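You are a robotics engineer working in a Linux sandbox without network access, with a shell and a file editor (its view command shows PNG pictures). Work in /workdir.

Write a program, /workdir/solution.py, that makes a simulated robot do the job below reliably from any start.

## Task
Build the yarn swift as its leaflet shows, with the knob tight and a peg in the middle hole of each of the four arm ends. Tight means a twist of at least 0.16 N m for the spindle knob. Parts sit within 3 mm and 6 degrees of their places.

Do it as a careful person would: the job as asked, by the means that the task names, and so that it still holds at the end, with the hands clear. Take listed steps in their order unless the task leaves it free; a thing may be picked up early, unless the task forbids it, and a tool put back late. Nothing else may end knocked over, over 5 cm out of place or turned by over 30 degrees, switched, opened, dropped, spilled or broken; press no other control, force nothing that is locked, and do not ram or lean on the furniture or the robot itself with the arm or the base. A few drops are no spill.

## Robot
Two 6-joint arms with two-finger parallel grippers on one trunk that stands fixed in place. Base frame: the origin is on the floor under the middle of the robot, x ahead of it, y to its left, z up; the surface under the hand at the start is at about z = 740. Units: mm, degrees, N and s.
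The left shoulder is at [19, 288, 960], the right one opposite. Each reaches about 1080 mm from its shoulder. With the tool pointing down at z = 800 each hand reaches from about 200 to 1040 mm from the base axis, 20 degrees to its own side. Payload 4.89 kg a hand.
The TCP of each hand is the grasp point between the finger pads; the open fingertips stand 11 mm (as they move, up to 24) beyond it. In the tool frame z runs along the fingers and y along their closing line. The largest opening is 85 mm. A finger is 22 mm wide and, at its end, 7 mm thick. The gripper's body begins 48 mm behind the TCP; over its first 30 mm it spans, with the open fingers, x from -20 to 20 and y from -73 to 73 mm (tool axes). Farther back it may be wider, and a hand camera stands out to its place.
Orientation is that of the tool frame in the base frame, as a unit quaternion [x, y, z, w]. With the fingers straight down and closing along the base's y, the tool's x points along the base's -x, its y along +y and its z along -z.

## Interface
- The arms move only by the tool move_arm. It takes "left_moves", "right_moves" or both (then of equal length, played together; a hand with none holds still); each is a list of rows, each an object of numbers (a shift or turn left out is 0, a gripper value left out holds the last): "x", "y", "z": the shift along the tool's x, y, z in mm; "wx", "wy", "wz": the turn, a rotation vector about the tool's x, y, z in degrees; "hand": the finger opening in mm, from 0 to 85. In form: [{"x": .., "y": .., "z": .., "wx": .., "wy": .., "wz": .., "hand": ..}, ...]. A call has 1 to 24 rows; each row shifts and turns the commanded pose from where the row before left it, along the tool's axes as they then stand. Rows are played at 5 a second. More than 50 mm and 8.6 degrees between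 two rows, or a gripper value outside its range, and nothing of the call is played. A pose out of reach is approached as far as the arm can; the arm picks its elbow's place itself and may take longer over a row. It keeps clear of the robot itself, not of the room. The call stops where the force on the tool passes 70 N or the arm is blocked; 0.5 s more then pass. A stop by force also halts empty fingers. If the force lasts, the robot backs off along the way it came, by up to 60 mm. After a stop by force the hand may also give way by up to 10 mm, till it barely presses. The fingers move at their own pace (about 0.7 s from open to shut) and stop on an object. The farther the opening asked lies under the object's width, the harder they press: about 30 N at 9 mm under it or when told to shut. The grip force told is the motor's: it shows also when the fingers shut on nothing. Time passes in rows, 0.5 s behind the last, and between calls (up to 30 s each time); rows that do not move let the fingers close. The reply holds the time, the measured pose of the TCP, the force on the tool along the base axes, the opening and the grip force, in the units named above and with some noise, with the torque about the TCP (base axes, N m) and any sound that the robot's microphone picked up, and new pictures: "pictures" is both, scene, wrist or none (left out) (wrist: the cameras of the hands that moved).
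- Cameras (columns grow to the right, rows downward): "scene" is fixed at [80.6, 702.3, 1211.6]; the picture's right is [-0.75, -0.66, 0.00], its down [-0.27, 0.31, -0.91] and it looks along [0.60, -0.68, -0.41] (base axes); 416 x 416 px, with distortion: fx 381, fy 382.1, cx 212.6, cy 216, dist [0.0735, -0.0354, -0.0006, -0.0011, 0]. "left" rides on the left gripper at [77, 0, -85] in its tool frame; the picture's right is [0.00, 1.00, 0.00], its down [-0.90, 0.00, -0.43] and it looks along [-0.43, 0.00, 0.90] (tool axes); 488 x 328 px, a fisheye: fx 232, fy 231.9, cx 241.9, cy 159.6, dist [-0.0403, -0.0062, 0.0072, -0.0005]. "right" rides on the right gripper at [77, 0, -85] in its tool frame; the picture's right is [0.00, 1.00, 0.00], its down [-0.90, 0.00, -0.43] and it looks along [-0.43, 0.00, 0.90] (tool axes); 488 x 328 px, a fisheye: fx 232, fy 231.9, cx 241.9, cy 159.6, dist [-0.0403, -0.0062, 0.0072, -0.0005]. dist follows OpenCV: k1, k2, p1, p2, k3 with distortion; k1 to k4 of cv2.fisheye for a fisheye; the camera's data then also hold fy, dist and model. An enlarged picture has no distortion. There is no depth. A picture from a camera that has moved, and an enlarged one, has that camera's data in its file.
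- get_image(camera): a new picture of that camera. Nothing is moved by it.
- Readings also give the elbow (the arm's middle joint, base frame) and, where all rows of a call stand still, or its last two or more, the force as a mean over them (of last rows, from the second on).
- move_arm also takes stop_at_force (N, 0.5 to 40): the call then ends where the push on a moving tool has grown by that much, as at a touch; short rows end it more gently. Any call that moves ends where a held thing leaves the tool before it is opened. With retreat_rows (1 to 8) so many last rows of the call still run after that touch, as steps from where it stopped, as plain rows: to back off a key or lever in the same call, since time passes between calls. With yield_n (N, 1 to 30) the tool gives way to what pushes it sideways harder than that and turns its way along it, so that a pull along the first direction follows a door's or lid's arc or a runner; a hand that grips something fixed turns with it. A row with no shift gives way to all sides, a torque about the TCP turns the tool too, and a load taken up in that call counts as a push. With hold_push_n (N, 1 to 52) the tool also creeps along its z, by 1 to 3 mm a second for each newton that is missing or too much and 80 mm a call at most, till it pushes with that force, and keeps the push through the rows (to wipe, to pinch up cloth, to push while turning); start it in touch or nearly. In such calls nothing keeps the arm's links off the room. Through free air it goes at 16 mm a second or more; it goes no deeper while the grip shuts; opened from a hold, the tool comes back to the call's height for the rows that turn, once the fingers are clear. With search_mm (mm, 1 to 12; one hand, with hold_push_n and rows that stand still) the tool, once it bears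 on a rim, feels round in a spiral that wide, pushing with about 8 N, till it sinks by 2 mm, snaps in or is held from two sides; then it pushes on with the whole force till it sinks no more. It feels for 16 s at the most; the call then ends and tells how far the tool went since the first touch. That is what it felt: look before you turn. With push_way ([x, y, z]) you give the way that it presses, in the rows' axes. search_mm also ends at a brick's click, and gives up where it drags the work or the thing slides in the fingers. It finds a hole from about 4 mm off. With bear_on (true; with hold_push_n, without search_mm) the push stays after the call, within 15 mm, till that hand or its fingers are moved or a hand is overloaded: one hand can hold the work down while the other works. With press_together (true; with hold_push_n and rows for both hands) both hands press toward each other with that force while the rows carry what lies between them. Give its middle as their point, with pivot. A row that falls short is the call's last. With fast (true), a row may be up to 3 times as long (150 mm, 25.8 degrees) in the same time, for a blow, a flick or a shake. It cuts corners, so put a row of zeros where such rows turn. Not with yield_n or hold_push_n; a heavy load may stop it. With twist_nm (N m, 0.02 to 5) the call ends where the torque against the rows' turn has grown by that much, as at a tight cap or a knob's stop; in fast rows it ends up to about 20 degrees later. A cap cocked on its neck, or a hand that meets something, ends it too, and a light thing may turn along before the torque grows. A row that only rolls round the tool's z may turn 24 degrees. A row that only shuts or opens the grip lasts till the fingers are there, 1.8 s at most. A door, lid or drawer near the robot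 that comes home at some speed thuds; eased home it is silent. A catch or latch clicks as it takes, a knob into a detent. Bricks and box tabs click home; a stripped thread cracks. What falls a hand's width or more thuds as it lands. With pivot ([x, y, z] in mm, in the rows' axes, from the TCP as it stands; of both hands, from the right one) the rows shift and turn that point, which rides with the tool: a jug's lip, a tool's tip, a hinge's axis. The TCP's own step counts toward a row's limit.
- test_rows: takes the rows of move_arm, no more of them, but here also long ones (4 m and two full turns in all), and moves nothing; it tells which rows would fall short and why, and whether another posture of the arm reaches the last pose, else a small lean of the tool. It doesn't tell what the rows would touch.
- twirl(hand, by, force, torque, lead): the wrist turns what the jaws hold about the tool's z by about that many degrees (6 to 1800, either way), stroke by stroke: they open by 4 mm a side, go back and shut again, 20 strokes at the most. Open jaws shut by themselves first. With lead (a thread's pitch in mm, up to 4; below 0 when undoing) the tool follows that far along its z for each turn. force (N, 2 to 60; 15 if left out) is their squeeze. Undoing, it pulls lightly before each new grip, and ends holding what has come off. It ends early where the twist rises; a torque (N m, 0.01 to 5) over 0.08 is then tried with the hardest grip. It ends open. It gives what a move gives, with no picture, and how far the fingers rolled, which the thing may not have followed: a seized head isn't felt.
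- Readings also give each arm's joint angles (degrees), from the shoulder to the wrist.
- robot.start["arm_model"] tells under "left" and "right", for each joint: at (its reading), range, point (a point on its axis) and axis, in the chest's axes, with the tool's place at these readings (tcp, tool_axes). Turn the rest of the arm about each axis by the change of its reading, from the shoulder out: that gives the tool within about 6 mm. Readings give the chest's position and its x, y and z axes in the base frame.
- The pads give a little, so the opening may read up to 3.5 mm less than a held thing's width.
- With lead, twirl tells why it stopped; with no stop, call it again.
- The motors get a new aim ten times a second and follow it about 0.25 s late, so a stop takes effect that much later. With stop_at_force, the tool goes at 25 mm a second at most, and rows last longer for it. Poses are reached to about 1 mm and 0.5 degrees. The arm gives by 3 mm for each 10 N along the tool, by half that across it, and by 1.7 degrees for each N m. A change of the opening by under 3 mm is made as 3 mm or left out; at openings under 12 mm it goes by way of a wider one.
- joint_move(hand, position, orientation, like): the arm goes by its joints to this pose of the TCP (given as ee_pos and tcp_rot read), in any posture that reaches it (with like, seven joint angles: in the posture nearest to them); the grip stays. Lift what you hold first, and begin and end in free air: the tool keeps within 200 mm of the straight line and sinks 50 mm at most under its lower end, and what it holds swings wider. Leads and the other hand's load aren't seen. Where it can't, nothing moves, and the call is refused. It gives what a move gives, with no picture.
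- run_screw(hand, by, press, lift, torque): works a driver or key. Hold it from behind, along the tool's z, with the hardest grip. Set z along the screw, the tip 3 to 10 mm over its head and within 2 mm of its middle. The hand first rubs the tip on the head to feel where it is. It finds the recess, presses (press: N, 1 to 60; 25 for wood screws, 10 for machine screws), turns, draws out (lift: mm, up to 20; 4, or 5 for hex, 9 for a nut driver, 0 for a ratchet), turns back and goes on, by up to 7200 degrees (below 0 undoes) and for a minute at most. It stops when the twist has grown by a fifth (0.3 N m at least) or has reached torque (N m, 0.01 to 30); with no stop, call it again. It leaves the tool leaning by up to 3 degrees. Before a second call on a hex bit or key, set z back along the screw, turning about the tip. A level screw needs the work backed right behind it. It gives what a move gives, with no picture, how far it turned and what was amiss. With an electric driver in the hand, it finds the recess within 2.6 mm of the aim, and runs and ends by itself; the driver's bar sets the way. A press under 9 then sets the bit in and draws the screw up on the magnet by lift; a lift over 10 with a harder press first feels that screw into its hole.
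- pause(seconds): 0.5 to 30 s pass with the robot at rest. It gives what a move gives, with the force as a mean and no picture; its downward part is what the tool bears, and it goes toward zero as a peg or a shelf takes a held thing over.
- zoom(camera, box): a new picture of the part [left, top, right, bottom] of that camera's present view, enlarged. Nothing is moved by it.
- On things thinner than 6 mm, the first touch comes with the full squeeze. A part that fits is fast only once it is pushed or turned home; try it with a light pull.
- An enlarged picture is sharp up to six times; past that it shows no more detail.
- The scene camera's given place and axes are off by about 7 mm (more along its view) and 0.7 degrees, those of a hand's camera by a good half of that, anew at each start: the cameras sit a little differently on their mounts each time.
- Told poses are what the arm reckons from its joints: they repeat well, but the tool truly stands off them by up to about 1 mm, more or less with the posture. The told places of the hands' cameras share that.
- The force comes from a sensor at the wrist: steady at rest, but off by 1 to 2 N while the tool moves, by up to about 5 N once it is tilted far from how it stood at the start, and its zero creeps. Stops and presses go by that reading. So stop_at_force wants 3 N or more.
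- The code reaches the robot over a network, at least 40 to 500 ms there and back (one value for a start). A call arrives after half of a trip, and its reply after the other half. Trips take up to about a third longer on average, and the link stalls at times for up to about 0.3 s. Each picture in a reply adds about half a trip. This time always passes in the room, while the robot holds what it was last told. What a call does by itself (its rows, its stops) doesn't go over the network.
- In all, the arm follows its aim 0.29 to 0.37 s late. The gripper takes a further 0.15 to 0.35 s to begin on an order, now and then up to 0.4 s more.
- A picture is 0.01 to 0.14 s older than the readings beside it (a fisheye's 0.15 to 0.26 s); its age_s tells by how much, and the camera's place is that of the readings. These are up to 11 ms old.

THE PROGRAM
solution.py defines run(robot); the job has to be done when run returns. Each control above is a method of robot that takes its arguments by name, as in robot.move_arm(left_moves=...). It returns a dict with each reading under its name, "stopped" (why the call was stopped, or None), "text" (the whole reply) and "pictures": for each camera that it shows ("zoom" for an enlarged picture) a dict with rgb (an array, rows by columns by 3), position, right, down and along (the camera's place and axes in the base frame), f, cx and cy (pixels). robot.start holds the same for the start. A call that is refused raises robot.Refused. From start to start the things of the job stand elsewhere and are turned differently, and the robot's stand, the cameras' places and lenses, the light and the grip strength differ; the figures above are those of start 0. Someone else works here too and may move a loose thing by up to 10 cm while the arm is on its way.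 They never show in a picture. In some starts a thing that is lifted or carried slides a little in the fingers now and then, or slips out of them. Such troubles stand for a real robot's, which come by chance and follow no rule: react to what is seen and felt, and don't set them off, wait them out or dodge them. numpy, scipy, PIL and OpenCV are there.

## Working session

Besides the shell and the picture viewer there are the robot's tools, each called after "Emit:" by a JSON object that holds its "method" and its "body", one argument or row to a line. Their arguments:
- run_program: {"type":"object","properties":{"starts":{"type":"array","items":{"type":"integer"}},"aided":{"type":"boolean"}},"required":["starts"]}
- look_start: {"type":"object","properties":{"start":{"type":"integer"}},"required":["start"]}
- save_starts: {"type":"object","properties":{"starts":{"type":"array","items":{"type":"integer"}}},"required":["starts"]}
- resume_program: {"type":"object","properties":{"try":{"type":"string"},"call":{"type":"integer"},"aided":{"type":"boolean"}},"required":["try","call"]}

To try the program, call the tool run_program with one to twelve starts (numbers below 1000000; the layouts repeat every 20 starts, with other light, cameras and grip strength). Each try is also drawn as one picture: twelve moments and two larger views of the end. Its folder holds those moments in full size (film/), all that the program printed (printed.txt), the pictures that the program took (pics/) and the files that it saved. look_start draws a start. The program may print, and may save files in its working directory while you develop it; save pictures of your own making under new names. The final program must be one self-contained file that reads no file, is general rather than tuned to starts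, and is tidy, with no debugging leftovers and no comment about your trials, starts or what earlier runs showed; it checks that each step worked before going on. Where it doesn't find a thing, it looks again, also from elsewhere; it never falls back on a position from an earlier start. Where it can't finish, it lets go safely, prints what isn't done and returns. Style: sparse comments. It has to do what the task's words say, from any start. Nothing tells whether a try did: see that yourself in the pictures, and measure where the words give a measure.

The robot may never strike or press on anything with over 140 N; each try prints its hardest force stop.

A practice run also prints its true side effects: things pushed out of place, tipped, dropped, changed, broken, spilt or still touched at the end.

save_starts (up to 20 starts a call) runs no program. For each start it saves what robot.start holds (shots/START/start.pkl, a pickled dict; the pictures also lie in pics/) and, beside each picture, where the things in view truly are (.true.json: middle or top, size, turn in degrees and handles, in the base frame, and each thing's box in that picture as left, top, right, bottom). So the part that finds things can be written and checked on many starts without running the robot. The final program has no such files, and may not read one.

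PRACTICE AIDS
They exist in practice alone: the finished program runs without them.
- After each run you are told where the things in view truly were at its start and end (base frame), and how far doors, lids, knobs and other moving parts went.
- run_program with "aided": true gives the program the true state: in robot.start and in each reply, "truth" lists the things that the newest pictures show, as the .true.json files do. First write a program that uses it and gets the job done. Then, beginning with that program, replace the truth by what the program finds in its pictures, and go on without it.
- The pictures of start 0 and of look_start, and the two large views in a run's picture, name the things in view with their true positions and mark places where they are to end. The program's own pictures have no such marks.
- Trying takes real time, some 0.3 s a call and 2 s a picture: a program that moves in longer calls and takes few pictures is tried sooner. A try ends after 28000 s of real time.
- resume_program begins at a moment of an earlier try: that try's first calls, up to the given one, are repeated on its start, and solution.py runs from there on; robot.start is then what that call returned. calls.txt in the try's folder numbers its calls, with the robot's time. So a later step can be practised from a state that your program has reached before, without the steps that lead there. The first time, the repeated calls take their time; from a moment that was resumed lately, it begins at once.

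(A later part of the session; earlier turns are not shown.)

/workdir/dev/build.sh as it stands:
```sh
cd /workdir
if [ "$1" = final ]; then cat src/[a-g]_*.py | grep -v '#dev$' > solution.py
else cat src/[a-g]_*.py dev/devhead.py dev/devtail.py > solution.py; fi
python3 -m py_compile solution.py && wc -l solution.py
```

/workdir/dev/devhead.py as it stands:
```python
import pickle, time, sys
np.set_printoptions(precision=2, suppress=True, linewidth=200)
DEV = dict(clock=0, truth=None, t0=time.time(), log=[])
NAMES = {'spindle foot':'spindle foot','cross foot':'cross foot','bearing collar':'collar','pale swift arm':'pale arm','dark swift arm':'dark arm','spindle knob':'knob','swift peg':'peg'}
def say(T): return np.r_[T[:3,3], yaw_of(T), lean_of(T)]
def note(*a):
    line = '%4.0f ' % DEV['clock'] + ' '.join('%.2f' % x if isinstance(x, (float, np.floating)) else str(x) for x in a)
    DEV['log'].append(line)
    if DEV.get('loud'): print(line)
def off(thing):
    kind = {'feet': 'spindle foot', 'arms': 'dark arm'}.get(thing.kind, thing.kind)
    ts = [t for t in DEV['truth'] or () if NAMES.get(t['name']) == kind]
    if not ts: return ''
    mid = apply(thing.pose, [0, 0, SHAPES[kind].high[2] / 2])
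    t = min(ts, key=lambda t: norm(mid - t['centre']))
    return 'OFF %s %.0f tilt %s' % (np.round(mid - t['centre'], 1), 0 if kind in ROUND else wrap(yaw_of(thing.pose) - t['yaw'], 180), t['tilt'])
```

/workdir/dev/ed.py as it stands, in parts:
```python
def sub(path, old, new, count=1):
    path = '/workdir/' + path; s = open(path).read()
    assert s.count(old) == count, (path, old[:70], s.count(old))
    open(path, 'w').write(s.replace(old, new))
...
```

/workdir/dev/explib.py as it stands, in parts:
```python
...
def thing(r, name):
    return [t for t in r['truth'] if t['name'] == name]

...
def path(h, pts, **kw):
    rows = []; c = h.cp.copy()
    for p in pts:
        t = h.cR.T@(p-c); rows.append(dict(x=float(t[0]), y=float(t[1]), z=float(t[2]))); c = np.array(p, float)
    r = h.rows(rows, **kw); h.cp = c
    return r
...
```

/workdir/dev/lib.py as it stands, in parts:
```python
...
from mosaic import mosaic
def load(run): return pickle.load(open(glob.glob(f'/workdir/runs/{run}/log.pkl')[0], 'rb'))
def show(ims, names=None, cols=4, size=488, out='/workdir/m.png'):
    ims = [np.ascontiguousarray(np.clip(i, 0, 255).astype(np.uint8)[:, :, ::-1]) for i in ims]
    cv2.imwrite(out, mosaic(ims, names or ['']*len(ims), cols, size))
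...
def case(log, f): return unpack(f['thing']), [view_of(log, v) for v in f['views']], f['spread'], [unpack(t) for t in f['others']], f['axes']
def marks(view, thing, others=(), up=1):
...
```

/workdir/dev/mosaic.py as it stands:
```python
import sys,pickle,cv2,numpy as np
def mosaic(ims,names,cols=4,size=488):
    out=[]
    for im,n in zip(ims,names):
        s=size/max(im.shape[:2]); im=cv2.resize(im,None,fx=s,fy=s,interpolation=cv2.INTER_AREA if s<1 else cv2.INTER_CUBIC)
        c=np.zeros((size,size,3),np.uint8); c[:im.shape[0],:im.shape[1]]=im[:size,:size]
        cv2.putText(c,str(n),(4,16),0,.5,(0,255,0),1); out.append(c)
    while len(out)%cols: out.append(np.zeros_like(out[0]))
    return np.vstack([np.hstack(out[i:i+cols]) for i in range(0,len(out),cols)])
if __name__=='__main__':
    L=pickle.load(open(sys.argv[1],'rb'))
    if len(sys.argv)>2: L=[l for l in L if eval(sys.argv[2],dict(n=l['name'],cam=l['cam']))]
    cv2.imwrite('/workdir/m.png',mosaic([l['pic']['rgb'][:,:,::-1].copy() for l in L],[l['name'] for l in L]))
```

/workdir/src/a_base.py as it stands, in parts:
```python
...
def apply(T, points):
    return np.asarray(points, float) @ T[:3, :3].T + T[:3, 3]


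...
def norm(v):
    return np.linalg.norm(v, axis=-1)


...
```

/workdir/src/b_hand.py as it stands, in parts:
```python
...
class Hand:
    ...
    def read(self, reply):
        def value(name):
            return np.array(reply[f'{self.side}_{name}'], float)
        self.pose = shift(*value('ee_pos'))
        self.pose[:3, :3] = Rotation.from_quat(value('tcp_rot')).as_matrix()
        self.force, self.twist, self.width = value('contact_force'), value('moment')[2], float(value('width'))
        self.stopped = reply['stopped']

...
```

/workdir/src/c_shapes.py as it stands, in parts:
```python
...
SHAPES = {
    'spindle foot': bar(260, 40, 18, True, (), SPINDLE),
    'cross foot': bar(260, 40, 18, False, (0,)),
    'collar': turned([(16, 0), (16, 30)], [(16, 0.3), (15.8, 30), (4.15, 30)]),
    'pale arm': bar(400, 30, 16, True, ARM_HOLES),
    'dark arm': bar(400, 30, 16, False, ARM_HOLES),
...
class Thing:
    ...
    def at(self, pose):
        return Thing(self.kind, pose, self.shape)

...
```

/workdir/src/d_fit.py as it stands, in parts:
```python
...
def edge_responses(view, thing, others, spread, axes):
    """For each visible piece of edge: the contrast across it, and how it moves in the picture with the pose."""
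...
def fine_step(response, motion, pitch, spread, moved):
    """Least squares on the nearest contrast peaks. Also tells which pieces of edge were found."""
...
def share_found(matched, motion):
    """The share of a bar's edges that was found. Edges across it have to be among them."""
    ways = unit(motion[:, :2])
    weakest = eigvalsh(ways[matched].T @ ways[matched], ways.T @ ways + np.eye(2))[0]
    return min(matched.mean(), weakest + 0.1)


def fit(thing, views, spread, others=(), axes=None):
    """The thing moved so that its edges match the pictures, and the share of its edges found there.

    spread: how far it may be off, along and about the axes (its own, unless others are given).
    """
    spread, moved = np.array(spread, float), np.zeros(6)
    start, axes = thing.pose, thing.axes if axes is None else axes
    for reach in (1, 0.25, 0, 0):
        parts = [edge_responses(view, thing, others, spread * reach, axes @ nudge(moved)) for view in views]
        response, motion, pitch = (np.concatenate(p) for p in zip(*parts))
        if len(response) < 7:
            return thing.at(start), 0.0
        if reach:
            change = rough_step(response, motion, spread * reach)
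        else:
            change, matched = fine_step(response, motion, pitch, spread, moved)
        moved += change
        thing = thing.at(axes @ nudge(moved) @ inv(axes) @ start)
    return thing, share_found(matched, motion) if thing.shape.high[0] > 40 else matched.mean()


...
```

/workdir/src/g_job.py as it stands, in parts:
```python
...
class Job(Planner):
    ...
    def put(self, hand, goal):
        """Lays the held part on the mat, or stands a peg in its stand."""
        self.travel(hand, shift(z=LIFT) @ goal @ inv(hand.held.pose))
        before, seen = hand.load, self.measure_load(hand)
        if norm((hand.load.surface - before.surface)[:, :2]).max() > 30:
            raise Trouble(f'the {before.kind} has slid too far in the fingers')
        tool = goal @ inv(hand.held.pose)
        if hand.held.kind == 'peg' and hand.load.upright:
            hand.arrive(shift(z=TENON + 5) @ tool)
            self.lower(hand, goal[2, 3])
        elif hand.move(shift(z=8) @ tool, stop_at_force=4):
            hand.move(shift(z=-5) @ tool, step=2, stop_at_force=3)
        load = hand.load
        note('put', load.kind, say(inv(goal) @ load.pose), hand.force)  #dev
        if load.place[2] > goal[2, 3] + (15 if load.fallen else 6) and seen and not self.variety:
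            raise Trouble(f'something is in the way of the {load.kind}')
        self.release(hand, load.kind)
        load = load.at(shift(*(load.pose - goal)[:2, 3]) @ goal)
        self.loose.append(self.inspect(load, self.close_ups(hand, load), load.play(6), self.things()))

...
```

```bash
cd /workdir && awk '$1>=136 && $1<=213' runs/045_start104/notes.txt | grep "collar\|recover\|pale" | cut -c1-140; cat > /tmp/w9.py <<'E'
exec(open('/workdir/dev/lib.py').read())
log = load('045_start104')
ims, names = [], []
for f in log['fits']:
    if f['thing'][0] == 'collar' and 136 < f['clock'] < 200 and f['share'] > 0.55 and log['pics'][f['views'][0][0]].get('model') != 'fisheye':
        t, vs, sp, o, ax = case(log, f); ims.append(marks(vs[0], t.at(f['out']), o)); names.append('%d %.2f' % (f['clock'], f['share']))
ps = [p for p in log['pics'] if p.get('model') == 'fisheye' and 136 < p['clock'] < 190]
ims = [cv2.imdecode(p['rgb'], 1) for p in ps][:4] + ims[-4:]; names = ['%d' % p['clock'] for p in ps][:4] + names[-4:]
show(ims, names, 4, 380)
E
timeout 200 python3 /tmp/w9.py
```

```text
 136 -- recover  call 6
 152 spot pale arm left [633.44 252.03 751.    89.45   0.  ] 0.98 OFF [-0.6 -2.   0. ] 0 tilt 0
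 152 awry collar [782.04 259.02 767.   -95.52  90.  ] 0.43 OFF [-112.8  -69.     1. ] 0 tilt 0
 152 spot collar left [775.6  241.32 751.    -0.5    0.  ] 0.12 OFF [-118.4  -71.7    0. ] 0 tilt 0
 152 awry collar [ 589.82 -353.78  767.     -1.1    90.  ] 0.57 OFF [-319.1 -668.2    1. ] 0 tilt 0
 152 spot collar right [ 572.83 -350.6   751.     -0.5     0.  ] 0.18 OFF [-321.2 -663.6    0. ] 0 tilt 0
 152 awry collar [933.87 219.66 767.    81.94  90.  ] 0.70 OFF [ 41.5 -78.4   1. ] 0 tilt 0
 152 spot collar left [910.74 227.64 751.    -0.5    0.  ] 0.27 OFF [ 16.7 -85.4  -0. ] 0 tilt 0
 152 awry collar [617.51  82.4  784.   179.18  90.  ] 0.73 OFF [-261.5 -230.9   18. ] 0 tilt 0
 152 spot collar left [617.51  82.4  784.   179.18  90.  ] 0.73 OFF [-261.5 -230.9   18. ] 0 tilt 0
 152 awry collar [ 620.78  426.14  784.   -169.89   90.  ] 0.61 OFF [-258.2  113.2   18. ] 0 tilt 0
 152 spot collar left [638.2  419.77 768.    -0.5    0.  ] 0.25 OFF [-255.8  106.8   17. ] 0 tilt 0
 152 awry collar [777.15 261.33 784.   -95.59  90.  ] 0.37 OFF [-117.7  -66.6   18. ] 0 tilt 0
 152 spot collar left [770.71 243.62 768.    -0.5    0.  ] 0.14 OFF [-123.3  -69.4   17. ] 0 tilt 0
 190 -- pick collar call 48
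 195 see collar [-0.    4.3   0.48 -0.    0.75] 0.66 OFF [-260.9 -226.4   18. ] 0 tilt 0
 199 see collar [-0.   -1.57 -0.48  0.    0.13] 0.64 OFF [-261.4 -228.    18. ] 0 tilt 0
 204 gripped collar left 20.00 [-0.7  2.   2.5]
 204 TROUBLE the fingers did not close on the collar
 204 -- recover  call 54
 213 spot pale arm left [633.89 252.11 751.    89.45   0.  ] 0.98 OFF [-0.1 -1.9  0. ] 0 tilt 0
 213 spot collar left [893.17 312.07 751.    -1.     0.  ] 0.94 OFF [-0.8 -0.9  0. ] 0 tilt 0
```

View /workdir/m.png

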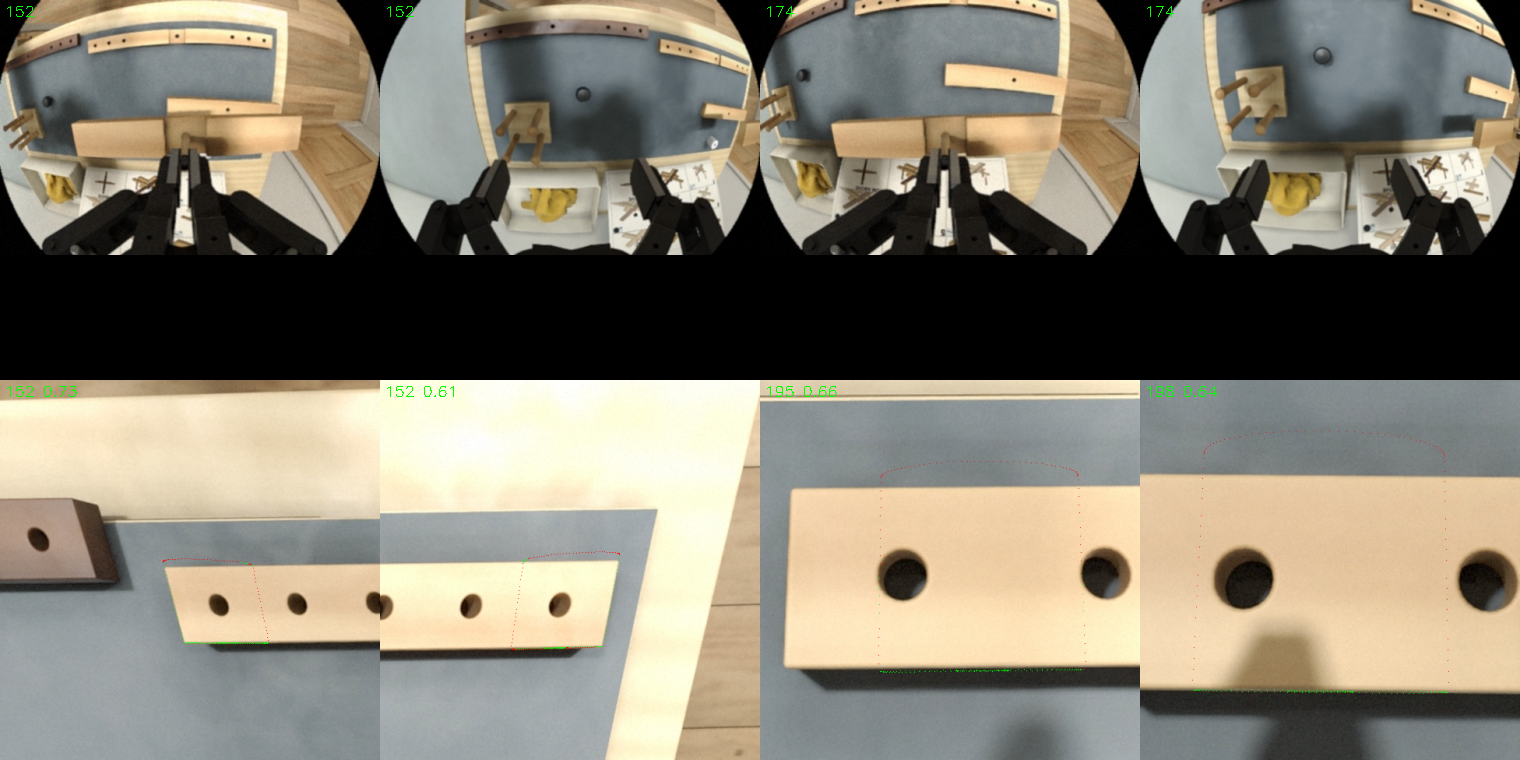

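```bash
cd /workdir && cat > /tmp/w10.py <<'E'
exec(open('/workdir/dev/lib.py').read())
DEV['loud'] = False
import os
rows = []
for run in sys.argv[1:]:
    if not os.path.exists(f'/workdir/runs/{run}/log.pkl'): continue
    log = load(run)
    for f in log['fits']:
        k = f['thing'][0]
        if k not in ('collar', 'knob') or not f['truth'] or f['share'] < 0.5: continue
        if log['pics'][f['views'][0][0]].get('model') == 'fisheye': continue
        t, vs, sp, o, ax = case(log, f); t = t.at(f['out'])
        ts = [x for x in f['truth'] if NAMES.get(x['name']) == k]
        if not ts: continue
        err = norm(apply(t.pose, [0, 0, SHAPES[k].high[2] / 2]) - ts[0]['centre'])
        r, m, p = (np.concatenate(x) for x in zip(*[edge_responses(v, t, o, np.zeros(6), t.axes if ax is None else ax) for v in vs]))
        if len(r) < 7: continue
        _, good = fine_step(r, m, p, np.zeros(6), np.zeros(6))
        rows.append((run, f['clock'], k, t.fallen, ax is not None, err, good.mean(), share_found(good, m)))
pickle.dump(rows, open('/tmp/rows%s.pkl' % sys.argv[1], 'wb'))
E
A=$(ls runs | grep "^03[6-9]\|^04[15]" | tr '\n' ' '); B=$(ls runs | grep "^03[2-5]" | tr '\n' ' ')
(timeout 560 python3 /tmp/w10.py $A & timeout 560 python3 /tmp/w10.py $B; wait)
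python3 - <<'E'
import pickle, glob, numpy as np
rows = sum((pickle.load(open(f,'rb')) for f in glob.glob('/tmp/rows0*.pkl')), [])
for k in ('collar','knob'):
  for fallen in (False, True):
    for held in (False, True):
      for true in (True, False):
        r = np.array([x[6:] for x in rows if x[2]==k and x[3]==fallen and x[4]==held and (x[5]<6)==true and (true or x[5]>25)])
        if len(r): print(k, 'fallen' if fallen else 'up', 'held' if held else '', 'TRUE' if true else 'false', len(r), np.percentile(r[:,0],[0,5,50,95,100]).round(2), np.percentile(r[:,1],[0,5,50,95,100]).round(2))
E
```

```text
collar up  TRUE 200 [0.84 0.88 0.96 1.   1.  ] [0.84 0.87 0.96 1.   1.  ]
collar up held TRUE 32 [0.71 0.75 0.83 0.97 0.98] [0.71 0.75 0.82 0.97 0.98]
collar fallen  false 59 [0.   0.45 0.6  0.7  0.73] [0.   0.1  0.15 0.54 0.6 ]
knob up  TRUE 311 [0.5  0.75 0.92 1.   1.  ] [0.45 0.71 0.89 1.   1.  ]
knob up  false 1 [0.57 0.57 0.57 0.57 0.57] [0.49 0.49 0.49 0.49 0.49]
knob up held TRUE 33 [0.65 0.69 0.85 0.92 0.92] [0.58 0.61 0.81 0.92 0.92]
knob fallen  TRUE 48 [0.25 0.29 0.48 0.96 1.  ] [0.21 0.28 0.45 0.95 1.  ]
knob fallen  false 51 [0.04 0.17 0.39 0.54 0.59] [0.04 0.1  0.22 0.38 0.4 ]
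knob fallen held TRUE 2 [0.88 0.88 0.9  0.93 0.93] [0.88 0.88 0.9  0.93 0.93]
```

```bash
cd /workdir && cat > /tmp/e3.py <<'E'
exec(open('/workdir/dev/ed.py').read())
sub('src/d_fit.py', "if thing.shape.high[0] > 40 else", "if thing.shape.high[0] > 12 else")
sub('src/d_fit.py', '''"""The share of a bar's edges that was found. Edges across it have to be among them."""''', '''"""The share of the edges that was found. They must not all run the same way."""''')
sub('src/g_job.py', '''        """Lays the held part on the mat, or stands a peg in its stand."""''', '''        """Lays the held part on the mat, or stands a peg in its stand. At a pinch it lets go where the part touches."""''')
E
python3 /tmp/e3.py && sh dev/build.sh final && python3 dev/undef.py; awk 'length>120' solution.py; grep -n "note(\|truth\|#dev" solution.py; rm -rf dev/src_046; cp -r src dev/src_046; cp solution.py dev/final_046.py
```

```text
1612 solution.py
undefined set()
attrs set()
unused {'run', '_'}
```

Emit:
{"method": "run_program", "body": {
  "starts": [110,111,112,113,114,115,116,117,118,119]
}}

```text
start 110: the program ran to its end; ended at 781 s after 510 calls; force stops 0; side effects: none; picture: runs/046_start110/film.png
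truly, at the start (base frame, mm): spindle foot middle [715.0, -30.0, 790.0], turned -94.0 degrees; cross foot middle [711.0, 299.0, 760.0], turned -104.0 degrees; bearing collar middle [573.0, 268.0, 766.0], turned 87.0 degrees; pale swift arm middle [519.0, 190.0, 759.0], turned -89.0 degrees; dark swift arm middle [590.0, -193.0, 759.0], turned -89.0 degrees; swift peg middle [686.0, -271.0, 810.0], turned -89.0 degrees; swift peg middle [688.0, -331.0, 810.0], turned -89.0 degrees; swift peg middle [746.0, -269.0, 810.0], turned -89.0 degrees; swift peg middle [748.0, -329.0, 810.0], turned -89.0 degrees; spindle knob middle [669.0, -196.0, 764.0], turned -89.0 degrees; swift board middle [659.0, 3.0, 753.0], turned -89.0 degrees; yellow baby jumper middle [972.0, -259.0, 769.0], its own corners (two of the hem, then the upper outer ends) [[931.0, -188.0, 746.0], [1038.0, -369.0, 749.0], [1023.0, -229.0, 748.0], [1015.0, -231.0, 745.0]], the middle of its top edge [1009.0, -202.0, 759.0], 21% lying open; finishing basket middle [975.0, -275.0, 780.0], turned -90.0 degrees; swift leaflet middle [969.0, 131.0, 873.0], turned -89.0 degrees
truly, at the end (base frame, mm): spindle foot middle [641.0, 103.0, 790.0], turned -62.0 degrees; cross foot middle [641.0, 103.0, 760.0], turned -152.0 degrees; bearing collar middle [641.0, 103.0, 784.0], turned 62.0 degrees; pale swift arm middle [641.0, 103.0, 807.0], turned 119.0 degrees; dark swift arm middle [640.0, 103.0, 807.0], turned 29.0 degrees; swift peg middle [570.0, 228.0, 859.0], turned 74.0 degrees; swift peg middle [767.0, 173.0, 859.0], turned 163.0 degrees; swift peg middle [514.0, 33.0, 860.0], turned -61.0 degrees; swift peg middle [710.0, -23.0, 859.0], turned 165.0 degrees; spindle knob middle [641.0, 103.0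, 830.0], turned -54.0 degrees
Mishap: the cross foot is not where it should be
The swift is built.

start 111: the program ran to its end; ended at 752 s after 491 calls; force stops 0; side effects: none; picture: runs/046_start111/film.png
truly, at the start (base frame, mm): spindle foot middle [802.0, 38.0, 790.0], turned 70.0 degrees; cross foot middle [760.0, 346.0, 760.0], turned -104.0 degrees; bearing collar middle [660.0, 318.0, 766.0], turned -74.0 degrees; pale swift arm middle [575.0, 250.0, 759.0], turned -90.0 degrees; dark swift arm middle [636.0, -135.0, 759.0], turned -90.0 degrees; swift peg middle [730.0, -215.0, 810.0], turned -90.0 degrees; swift peg middle [730.0, -275.0, 810.0], turned -90.0 degrees; swift peg middle [790.0, -215.0, 810.0], turned -90.0 degrees; swift peg middle [790.0, -275.0, 810.0], turned -90.0 degrees; spindle knob middle [718.0, -162.0, 764.0], turned 136.0 degrees; swift board middle [710.0, 60.0, 753.0], turned -90.0 degrees
truly, at the end (base frame, mm): spindle foot middle [695.0, 60.0, 790.0], turned 120.0 degrees; cross foot middle [695.0, 60.0, 760.0], turned -150.0 degrees; bearing collar middle [695.0, 60.0, 784.0], turned -152.0 degrees; pale swift arm middle [695.0, 60.0, 807.0], turned 120.0 degrees; dark swift arm middle [695.0, 60.0, 807.0], turned 30.0 degrees; swift peg middle [819.0, 132.0, 859.0], turned 75.0 degrees; swift peg middle [623.0, 184.0, 859.0], turned 60.0 degrees; swift peg middle [571.0, -11.0, 859.0], turned -75.0 degrees; swift peg middle [766.0, -65.0, 859.0], turned 165.0 degrees; spindle knob middle [695.0, 60.0, 830.0], turned 139.0 degrees
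The swift is built.

start 112: the program ran to its end; ended at 807 s after 467 calls; force stops 0; side effects: none; picture: runs/046_start112/film.png
truly, at the start (base frame, mm): spindle foot middle [798.0, 51.0, 790.0], turned -45.0 degrees; cross foot middle [801.0, 349.0, 760.0], turned -75.0 degrees; bearing collar middle [707.0, 336.0, 766.0], turned -59.0 degrees; pale swift arm middle [613.0, 240.0, 759.0], turned -90.0 degrees; dark swift arm middle [675.0, -145.0, 759.0], turned -90.0 degrees; swift peg middle [769.0, -224.0, 810.0], turned -90.0 degrees; swift peg middle [769.0, -284.0, 810.0], turned -90.0 degrees; swift peg middle [829.0, -224.0, 810.0], turned -90.0 degrees; swift peg middle [829.0, -284.0, 810.0], turned -90.0 degrees; spindle knob middle [724.0, -97.0, 764.0], turned -166.0 degrees; swift board middle [748.0, 50.0, 753.0], turned -90.0 degrees
truly, at the end (base frame, mm): spindle foot middle [714.0, 62.0, 790.0], turned -49.0 degrees; cross foot middle [714.0, 62.0, 760.0], turned -139.0 degrees; bearing collar middle [714.0, 62.0, 784.0], turned -40.0 degrees; pale swift arm middle [714.0, 62.0, 807.0], turned 130.0 degrees; dark swift arm middle [714.0, 62.0, 807.0], turned -140.0 degrees; swift peg middle [823.0, 155.0, 859.0], turned 86.0 degrees; swift peg middle [807.0, -48.0, 859.0], turned 70.0 degrees; swift peg middle [604.0, -32.0, 858.0], turned -64.0 degrees; swift peg middle [620.0, 172.0, 859.0], turned 86.0 degrees; spindle knob middle [714.0, 62.0, 830.0], turned -135.0 degrees
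The swift is built.

start 113: the program ran to its end; ended at 647 s after 477 calls; force stops 0; side effects: none; picture: runs/046_start113/film.png
truly, at the start (base frame, mm): spindle foot middle [716.0, 84.0, 790.0], turned -98.0 degrees; cross foot middle [642.0, 216.0, 760.0], turned -91.0 degrees; bearing collar middle [585.0, 277.0, 766.0], turned -85.0 degrees; pale swift arm middle [470.0, 154.0, 759.0], turned -91.0 degrees; dark swift arm middle [524.0, -232.0, 759.0], turned -91.0 degrees; swift peg middle [616.0, -314.0, 810.0], turned -91.0 degrees; swift peg middle [615.0, -374.0, 810.0], turned -91.0 degrees; swift peg middle [676.0, -315.0, 810.0], turned -91.0 degrees; swift peg middle [675.0, -375.0, 810.0], turned -91.0 degrees; spindle knob middle [587.0, -217.0, 764.0], turned 13.0 degrees; swift board middle [602.0, -39.0, 753.0], turned -91.0 degrees; yellow baby jumper middle [922.0, -309.0, 769.0], its own corners (two of the hem, then the upper outer ends) [[881.0, -238.0, 746.0], [988.0, -419.0, 749.0], [973.0, -279.0, 748.0], [965.0, -281.0, 745.0]], the middle of its top edge [959.0, -252.0, 759.0], 21% lying open; finishing basket middle [925.0, -325.0, 780.0], turned -90.0 degrees; swift leaflet middle [916.0, 130.0, 873.0], turned -89.0 degrees
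truly, at the end (base frame, mm): spindle foot middle [586.0, -38.0, 790.0], turned -59.0 degrees; cross foot middle [585.0, -38.0, 760.0], turned 31.0 degrees; bearing collar middle [586.0, -38.0, 784.0], turned -113.0 degrees; pale swift arm middle [586.0, -38.0, 807.0], turned -59.0 degrees; dark swift arm middle [586.0, -38.0, 807.0], turned -149.0 degrees; swift peg middle [463.0, -113.0, 859.0], turned -59.0 degrees; swift peg middle [709.0, 37.0, 858.0], turned -15.0 degrees; swift peg middle [511.0, 86.0, 859.0], turned 1.0 degrees; swift peg middle [661.0, -161.0, 859.0], turned -103.0 degrees; spindle knob middle [586.0, -38.0, 830.0], turned 40.0 degrees
The swift is built.

start 114: the program ran to its end; ended at 794 s after 539 calls; force stops 0; side effects: none; picture: runs/046_start114/film.png
truly, at the start (base frame, mm): spindle foot middle [911.0, 19.0, 790.0], turned -86.0 degrees; cross foot middle [843.0, 315.0, 760.0], turned 80.0 degrees; bearing collar middle [740.0, 322.0, 766.0], turned -89.0 degrees; pale swift arm middle [629.0, 295.0, 759.0], turned -89.0 degrees; dark swift arm middle [695.0, -90.0, 759.0], turned -89.0 degrees; swift peg middle [790.0, -168.0, 810.0], turned -89.0 degrees; swift peg middle [790.0, -228.0, 810.0], turned -89.0 degrees; swift peg middle [850.0, -168.0, 810.0], turned -89.0 degrees; swift peg middle [850.0, -228.0, 810.0], turned -89.0 degrees; spindle knob middle [774.0, -94.0, 764.0], turned -89.0 degrees; swift board middle [766.0, 106.0, 753.0], turned -89.0 degrees
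truly, at the end (base frame, mm): spindle foot middle [736.0, 62.0, 790.0], turned -56.0 degrees; cross foot middle [736.0, 62.0, 760.0], turned 34.0 degrees; bearing collar middle [736.0, 62.0, 784.0], turned -107.0 degrees; pale swift arm middle [737.0, 62.0, 807.0], turned 123.0 degrees; dark swift arm middle [737.0, 62.0, 807.0], turned -147.0 degrees; swift peg middle [857.0, 141.0, 858.0], turned 78.0 degrees; swift peg middle [657.0, 182.0, 859.0], turned 64.0 degrees; swift peg middle [616.0, -16.0, 859.0], turned -72.0 degrees; swift peg middle [815.0, -59.0, 859.0], turned 168.0 degrees; spindle knob middle [736.0, 62.0, 830.0], turned -80.0 degrees
Mishap: the spindle foot is not where it should be
Mishap: the knob is not where it should be
The swift is built.

start 115: the program ran to its end; ended at 766 s after 508 calls; force stops 0; side effects: none; picture: runs/046_start115/film.png
truly, at the start (base frame, mm): spindle foot middle [755.0, 170.0, 790.0], turned -43.0 degrees; cross foot middle [731.0, 424.0, 760.0], turned -88.0 degrees; bearing collar middle [652.0, 366.0, 766.0], turned 103.0 degrees; pale swift arm middle [564.0, 353.0, 759.0], turned -88.0 degrees; dark swift arm middle [638.0, -29.0, 759.0], turned -88.0 degrees; swift peg middle [735.0, -106.0, 810.0], turned -88.0 degrees; swift peg middle [737.0, -166.0, 810.0], turned -88.0 degrees; swift peg middle [795.0, -104.0, 810.0], turned -88.0 degrees; swift peg middle [797.0, -164.0, 810.0], turned -88.0 degrees; spindle knob middle [717.0, -32.0, 764.0], turned -88.0 degrees; swift board middle [705.0, 168.0, 753.0], turned -88.0 degrees; swift leaflet middle [1022.0, 305.0, 873.0], turned -92.0 degrees
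truly, at the end (base frame, mm): spindle foot middle [680.0, 132.0, 790.0], turned -53.0 degrees; cross foot middle [680.0, 132.0, 760.0], turned -143.0 degrees; bearing collar middle [680.0, 132.0, 784.0], turned 48.0 degrees; pale swift arm middle [680.0, 132.0, 807.0], turned 128.0 degrees; dark swift arm middle [680.0, 131.0, 807.0], turned -142.0 degrees; swift peg middle [794.0, 219.0, 859.0], turned 83.0 degrees; swift peg middle [591.0, 245.0, 859.0], turned 68.0 degrees; swift peg middle [566.0, 44.0, 859.0], turned -68.0 degrees; swift peg middle [767.0, 17.0, 859.0], turned 173.0 degrees; spindle knob middle [680.0, 132.0, 830.0], turned -62.0 degrees
Mishap: the swift caught on something
The swift is built.

start 116: the program ran to its end; ended at 712 s after 472 calls; force stops 0; side effects: none; picture: runs/046_start116/film.png
truly, at the start (base frame, mm): spindle foot middle [703.0, 18.0, 790.0], turned -70.0 degrees; cross foot middle [656.0, 354.0, 760.0], turned -93.0 degrees; bearing collar middle [779.0, 295.0, 766.0], turned -140.0 degrees; pale swift arm middle [521.0, 234.0, 759.0], turned -89.0 degrees; dark swift arm middle [588.0, -150.0, 759.0], turned -89.0 degrees; swift peg middle [683.0, -229.0, 810.0], turned -89.0 degrees; swift peg middle [684.0, -289.0, 810.0], turned -89.0 degrees; swift peg middle [743.0, -228.0, 810.0], turned -89.0 degrees; swift peg middle [744.0, -288.0, 810.0], turned -89.0 degrees; spindle knob middle [664.0, -173.0, 764.0], turned -74.0 degrees; swift board middle [659.0, 46.0, 753.0], turned -89.0 degrees
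truly, at the end (base frame, mm): spindle foot middle [641.0, 123.0, 790.0], turned -148.0 degrees; cross foot middle [641.0, 124.0, 760.0], turned -58.0 degrees; bearing collar middle [641.0, 123.0, 784.0], turned -97.0 degrees; pale swift arm middle [642.0, 124.0, 807.0], turned 32.0 degrees; dark swift arm middle [642.0, 123.0, 807.0], turned 122.0 degrees; swift peg middle [565.0, 245.0, 859.0], turned 63.0 degrees; swift peg middle [764.0, 200.0, 859.0], turned 167.0 degrees; swift peg middle [520.0, 47.0, 859.0], turned -59.0 degrees; swift peg middle [718.0, 1.0, 858.0], turned 167.0 degrees; spindle knob middle [641.0, 123.0, 830.0], turned -49.0 degrees
The swift is built.

start 117: the program ran to its end; ended at 809 s after 478 calls; force stops 0; side effects: none; picture: runs/046_start117/film.png
truly, at the start (base frame, mm): spindle foot middle [774.0, -12.0, 790.0], turned 101.0 degrees; cross foot middle [770.0, 269.0, 760.0], turned 110.0 degrees; bearing collar middle [634.0, 315.0, 766.0], turned -177.0 degrees; pale swift arm middle [514.0, 198.0, 759.0], turned -90.0 degrees; dark swift arm middle [578.0, -186.0, 759.0], turned -90.0 degrees; swift peg middle [672.0, -266.0, 810.0], turned -90.0 degrees; swift peg middle [673.0, -326.0, 810.0], turned -90.0 degrees; swift peg middle [732.0, -265.0, 810.0], turned -90.0 degrees; swift peg middle [733.0, -325.0, 810.0], turned -90.0 degrees; spindle knob middle [657.0, -191.0, 764.0], turned -90.0 degrees; swift board middle [650.0, 9.0, 753.0], turned -90.0 degrees; swift leaflet middle [982.0, 120.0, 873.0], turned -89.0 degrees
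truly, at the end (base frame, mm): spindle foot middle [631.0, 136.0, 790.0], turned 120.0 degrees; cross foot middle [631.0, 136.0, 760.0], turned 30.0 degrees; bearing collar middle [631.0, 136.0, 784.0], turned 158.0 degrees; pale swift arm middle [631.0, 136.0, 807.0], turned 120.0 degrees; dark swift arm middle [631.0, 136.0, 807.0], turned -150.0 degrees; swift peg middle [560.0, 261.0, 859.0], turned 60.0 degrees; swift peg middle [756.0, 207.0, 859.0], turned 165.0 degrees; swift peg middle [506.0, 65.0, 858.0], turned -61.0 degrees; swift peg middle [704.0, 8.0, 859.0], turned 165.0 degrees; spindle knob middle [631.0, 136.0, 830.0], turned -68.0 degrees
The swift is built.

start 118: the program ran to its end; ended at 790 s after 482 calls; force stops 0; side effects: none; picture: runs/046_start118/film.png
truly, at the start (base frame, mm): spindle foot middle [724.0, 84.0, 790.0], turned -120.0 degrees; cross foot middle [689.0, 365.0, 760.0], turned -91.0 degrees; bearing collar middle [757.0, 366.0, 766.0], turned 41.0 degrees; pale swift arm middle [518.0, 304.0, 759.0], turned -91.0 degrees; dark swift arm middle [570.0, -82.0, 759.0], turned -91.0 degrees; swift peg middle [663.0, -164.0, 810.0], turned -91.0 degrees; swift peg middle [661.0, -224.0, 810.0], turned -91.0 degrees; swift peg middle [723.0, -165.0, 810.0], turned -91.0 degrees; swift peg middle [721.0, -225.0, 810.0], turned -91.0 degrees; spindle knob middle [661.0, -106.0, 764.0], turned -80.0 degrees; swift board middle [649.0, 111.0, 753.0], turned -91.0 degrees; yellow baby jumper middle [972.0, -159.0, 769.0], its own corners (two of the hem, then the upper outer ends) [[931.0, -88.0, 746.0], [1038.0, -269.0, 749.0], [1023.0, -129.0, 748.0], [1015.0, -131.0, 745.0]], the middle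 of its top edge [1009.0, -102.0, 759.0], 21% lying open
truly, at the end (base frame, mm): spindle foot middle [634.0, 121.0, 790.0], turned -59.0 degrees; cross foot middle [634.0, 121.0, 760.0], turned -149.0 degrees; bearing collar middle [634.0, 121.0, 784.0], turned 9.0 degrees; pale swift arm middle [634.0, 121.0, 807.0], turned -58.0 degrees; dark swift arm middle [634.0, 121.0, 807.0], turned -148.0 degrees; swift peg middle [511.0, 45.0, 859.0], turned -103.0 degrees; swift peg middle [709.0, -2.0, 859.0], turned -118.0 degrees; swift peg middle [757.0, 196.0, 858.0], turned -60.0 degrees; swift peg middle [559.0, 244.0, 859.0], turned -13.0 degrees; spindle knob middle [634.0, 121.0, 830.0], turned -70.0 degrees
The swift is built.

start 119: the program ran to its end; ended at 653 s after 474 calls; force stops 0; side effects: none; picture: runs/046_start119/film.png
truly, at the start (base frame, mm): spindle foot middle [670.0, 169.0, 790.0], turned -100.0 degrees; cross foot middle [618.0, 389.0, 760.0], turned -19.0 degrees; bearing collar middle [507.0, 261.0, 766.0], turned 25.0 degrees; pale swift arm middle [440.0, 78.0, 759.0], turned -88.0 degrees; dark swift arm middle [531.0, -152.0, 759.0], turned -88.0 degrees; swift peg middle [627.0, -229.0, 810.0], turned -88.0 degrees; swift peg middle [629.0, -289.0, 810.0], turned -88.0 degrees; swift peg middle [687.0, -227.0, 810.0], turned -88.0 degrees; swift peg middle [689.0, -287.0, 810.0], turned -88.0 degrees; spindle knob middle [590.0, -154.0, 764.0], turned -54.0 degrees; swift board middle [599.0, 46.0, 753.0], turned -88.0 degrees; swift leaflet middle [909.0, 198.0, 873.0], turned -93.0 degrees; yellow baby jumper middle [922.0, -209.0, 769.0], its own corners (two of the hem, then the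 upper outer ends) [[881.0, -138.0, 746.0], [988.0, -319.0, 749.0], [973.0, -179.0, 748.0], [965.0, -181.0, 745.0]], the middle of its top edge [959.0, -152.0, 759.0], 21% lying open; finishing basket middle [925.0, -225.0, 780.0], turned -90.0 degrees
truly, at the end (base frame, mm): spindle foot middle [581.0, 146.0, 790.0], turned -88.0 degrees; cross foot middle [581.0, 146.0, 760.0], turned 2.0 degrees; bearing collar middle [581.0, 147.0, 784.0], turned 16.0 degrees; pale swift arm middle [582.0, 147.0, 807.0], turned 92.0 degrees; dark swift arm middle [582.0, 147.0, 807.0], turned -178.0 degrees; swift peg middle [576.0, 291.0, 859.0], turned 137.0 degrees; swift peg middle [726.0, 152.0, 858.0], turned 137.0 degrees; swift peg middle [587.0, 2.0, 859.0], turned -43.0 degrees; swift peg middle [438.0, 142.0, 859.0], turned -43.0 degrees; spindle knob middle [581.0, 146.0, 830.0], turned -18.0 degrees
The swift is built.
```

View /workdir/runs/046_start115/film.png

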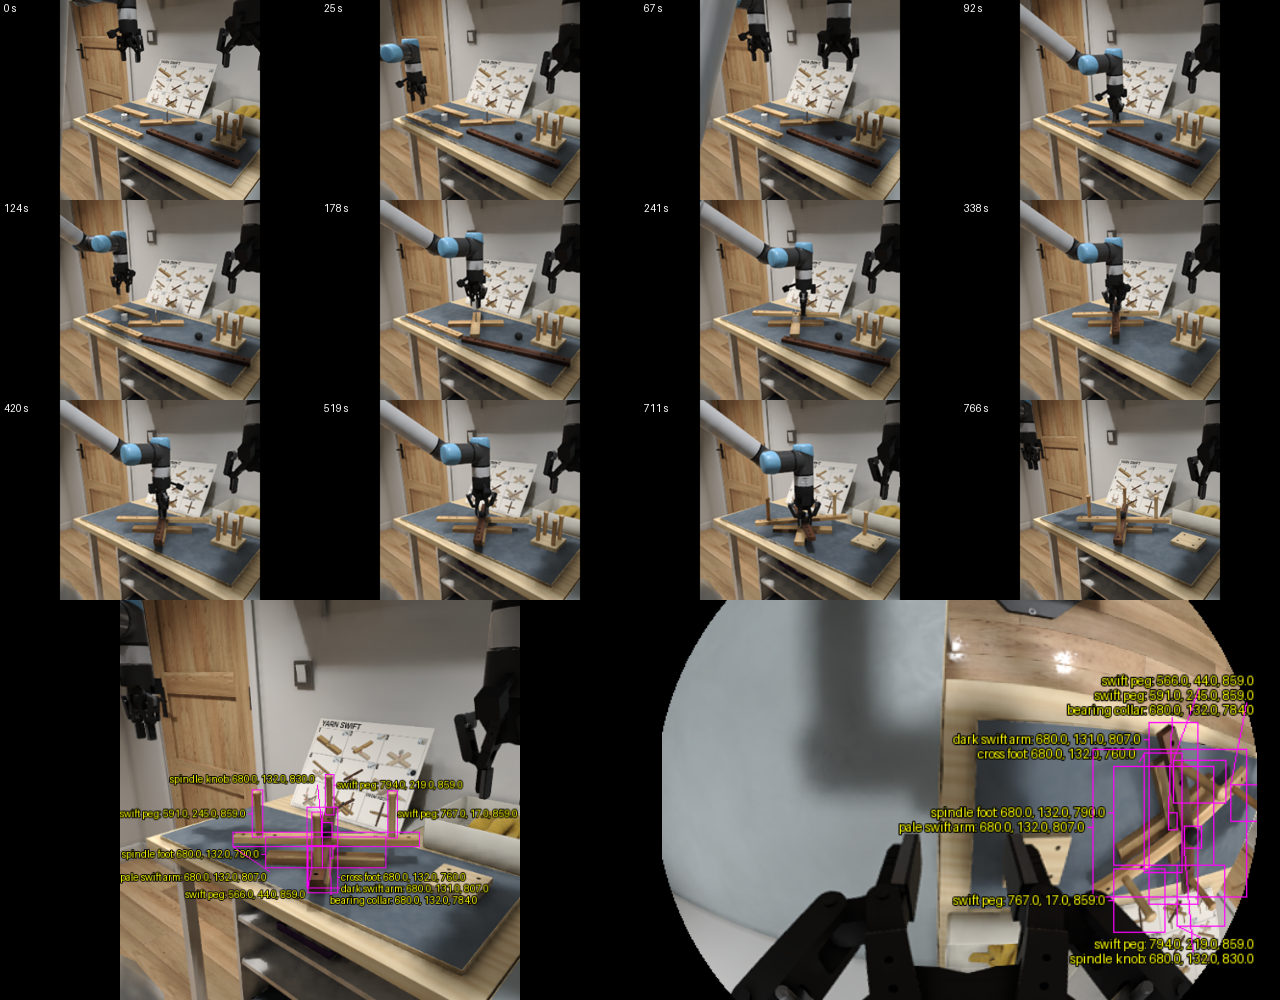

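```bash
cd /workdir && ls runs/046_start115/pics | grep "left.png\|right.png" | tr '\n' ' '; grep -n get_image runs/046_start115/calls.txt | tr '\n' ' '
```

```text
000_left.png 000_right.png 003_left.png 004_right.png 044_left.png 045_right.png 300_left.png 301_right.png 3:3 4.2 s get_image 4:4 4.5 s get_image 35:35 61.7 s get_image 36:36 62.0 s get_image 263:263 400.6 s get_image 264:264 400.9 s get_image 
```

```bash
cd /workdir && sed -n 250,264p runs/046_start115/calls.txt | tr '\n' ';'; cat > solution.py <<'E'
def run(robot):
    print(robot.start['stopped'])
    print(robot.start['text'][:900])
    r = robot.get_image(camera='scene')
    for t in r.get('truth', []):
        print(t['name'], t['centre'], t['yaw'], t['tilt'])
    robot.get_image(camera='left')
E
```

```text
250 376.1 s move_arm;251 377.3 s move_arm;252 378.5 s move_arm;253 379.6 s move_arm;254 380.8 s move_arm;255 382.0 s move_arm;256 383.2 s move_arm;257 384.3 s move_arm;258 388.7 s move_arm;259 389.9 s move_arm;260 392.2 s move_arm;261 397.8 s move_arm;262 400.2 s move_arm;263 400.6 s get_image;264 400.9 s get_image;
```

Emit:
{"method": "resume_program", "body": {
  "try": "046_start115",
  "call": 258,
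  "aided": true
}}

```text
start 115: the program crashed; ended at 389 s after 1 calls; force stops 0; side effects: sw knob is still touched; picture: runs/047_start115/film.png
truly, at the start (base frame, mm): spindle foot middle [755.0, 170.0, 790.0], turned -43.0 degrees; cross foot middle [731.0, 424.0, 760.0], turned -88.0 degrees; bearing collar middle [652.0, 366.0, 766.0], turned 103.0 degrees; pale swift arm middle [564.0, 353.0, 759.0], turned -88.0 degrees; dark swift arm middle [638.0, -29.0, 759.0], turned -88.0 degrees; swift peg middle [735.0, -106.0, 810.0], turned -88.0 degrees; swift peg middle [737.0, -166.0, 810.0], turned -88.0 degrees; swift peg middle [795.0, -104.0, 810.0], turned -88.0 degrees; swift peg middle [797.0, -164.0, 810.0], turned -88.0 degrees; spindle knob middle [717.0, -32.0, 764.0], turned -88.0 degrees; swift board middle [705.0, 168.0, 753.0], turned -88.0 degrees; swift leaflet middle [1022.0, 305.0, 873.0], turned -92.0 degrees
truly, at the end (base frame, mm): spindle foot middle [678.0, 132.0, 791.0], turned -52.0 degrees; cross foot middle [679.0, 133.0, 761.0], turned -143.0 degrees; bearing collar middle [678.0, 132.0, 785.0], turned 77.0 degrees; pale swift arm middle [678.0, 132.0, 808.0], turned -52.0 degrees; dark swift arm middle [678.0, 131.0, 808.0], turned 38.0 degrees; swift peg middle [735.0, -106.0, 810.0], turned -88.0 degrees; swift peg middle [737.0, -166.0, 810.0], turned -88.0 degrees; swift peg middle [795.0, -104.0, 810.0], turned -88.0 degrees; swift peg middle [797.0, -164.0, 810.0], turned -88.0 degrees; spindle knob middle [677.0, 131.0, 835.0], turned 8.0 degrees; swift board middle [705.0, 168.0, 753.0], turned -88.0 degrees; swift leaflet middle [1022.0, 305.0, 873.0], turned -92.0 degrees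; yellow baby jumper middle [1022.0, -109.0, 769.0], its own corners (two of the hem, then the upper outer ends) [[981.0, -38.0, 746.0], [1088.0, -220.0, 749.0], [1073.0, -80.0, 748.0], [1065.0, -81.0, 745.0]], the middle of its top edge [1059.0, -52.0, 759.0], 21% lying open; finishing basket middle [1025.0, -125.0, 780.0], turned -90.0 degrees
stopped in row 2 (left hand): the force on the tool changed by as much as was asked; the commanded pose now lies on the row's line, as far along as the tool got
clock: 388.7
left_ee_pos: [676.7, 130.8, 846.8]
left_tcp_rot: [0.996, 0.085, 0.0, -0.004]
left_contact_force: [0.9, 0.3, 1.8]
left_moment: [-0.14, 0.08, 0.02]
left_width: 31.9
left_gripper_force: 32.1
left_joint angles: [14.0, 35.0, 0.0, 89.0, 123.9, 90.5, -156.2]
left_elbow: [295.0, 353.9, 1307.9]
right_ee_pos: [568.7, -267.3, 1020.3]
right_tcp_rot: [-0.017, 1.0, 0.003, 0.001]
right_contact_force: [1.4, 0.4, 0.0]
right_moment: [-0.07, 0.18, 0.04]
right_width: 85.1
right_gripper_force: 0.1
right_joint angles: [2.0, 5.4, 0.0, 102.5, 108.0, 89.7, 0.0]
right_elbow: [100.0, -412.0, 1383.0]
left joints allow a turn about the tool's z of: [20.0, -330.0]
chest position: [-0.0, -0.0, 960.1]
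chest axes: [[1.0, 0.0, 0.0], [0.0, 1.0, 0.0], [0.0, 0.0, 1.0]]
stopped in row 2 (left hand): the force on the tool changed by as much as was asked; the commanded pose now lies on the row's line, as far along
spindle foot [678.0, 132.0, 791.0] -52.0 2
cross foot [679.0, 133.0, 761.0] -143.0 0
bearing collar [678.0, 132.0, 785.0] 77.0 1
pale swift arm [678.0, 132.0, 808.0] -52.0 1
dark swift arm [678.0, 131.0, 808.0] 38.0 1
swift peg [735.0, -106.0, 810.0] -88.0 0
swift peg [737.0, -166.0, 810.0] -88.0 0
swift peg [795.0, -104.0, 810.0] -88.0 0
swift peg [797.0, -164.0, 810.0] -88.0 0
spindle knob [677.0, 131.0, 835.0] 8.0 2
swift board [705.0, 168.0, 753.0] -88.0 0
swift leaflet [1022.0, 305.0, 873.0] -92.0 0
Traceback (most recent call last):
  File "solution.py", line 6, in run
    print(t['name'], t['centre'], t['yaw'], t['tilt'])
                                  ~^^^^^^^
KeyError: 'yaw'
```

```bash
cd /workdir && sh dev/build.sh final && cmp solution.py dev/final_046.py && cmp solution.py runs/046_start110/solution.py && echo same
```

```text
1612 solution.py
same
```

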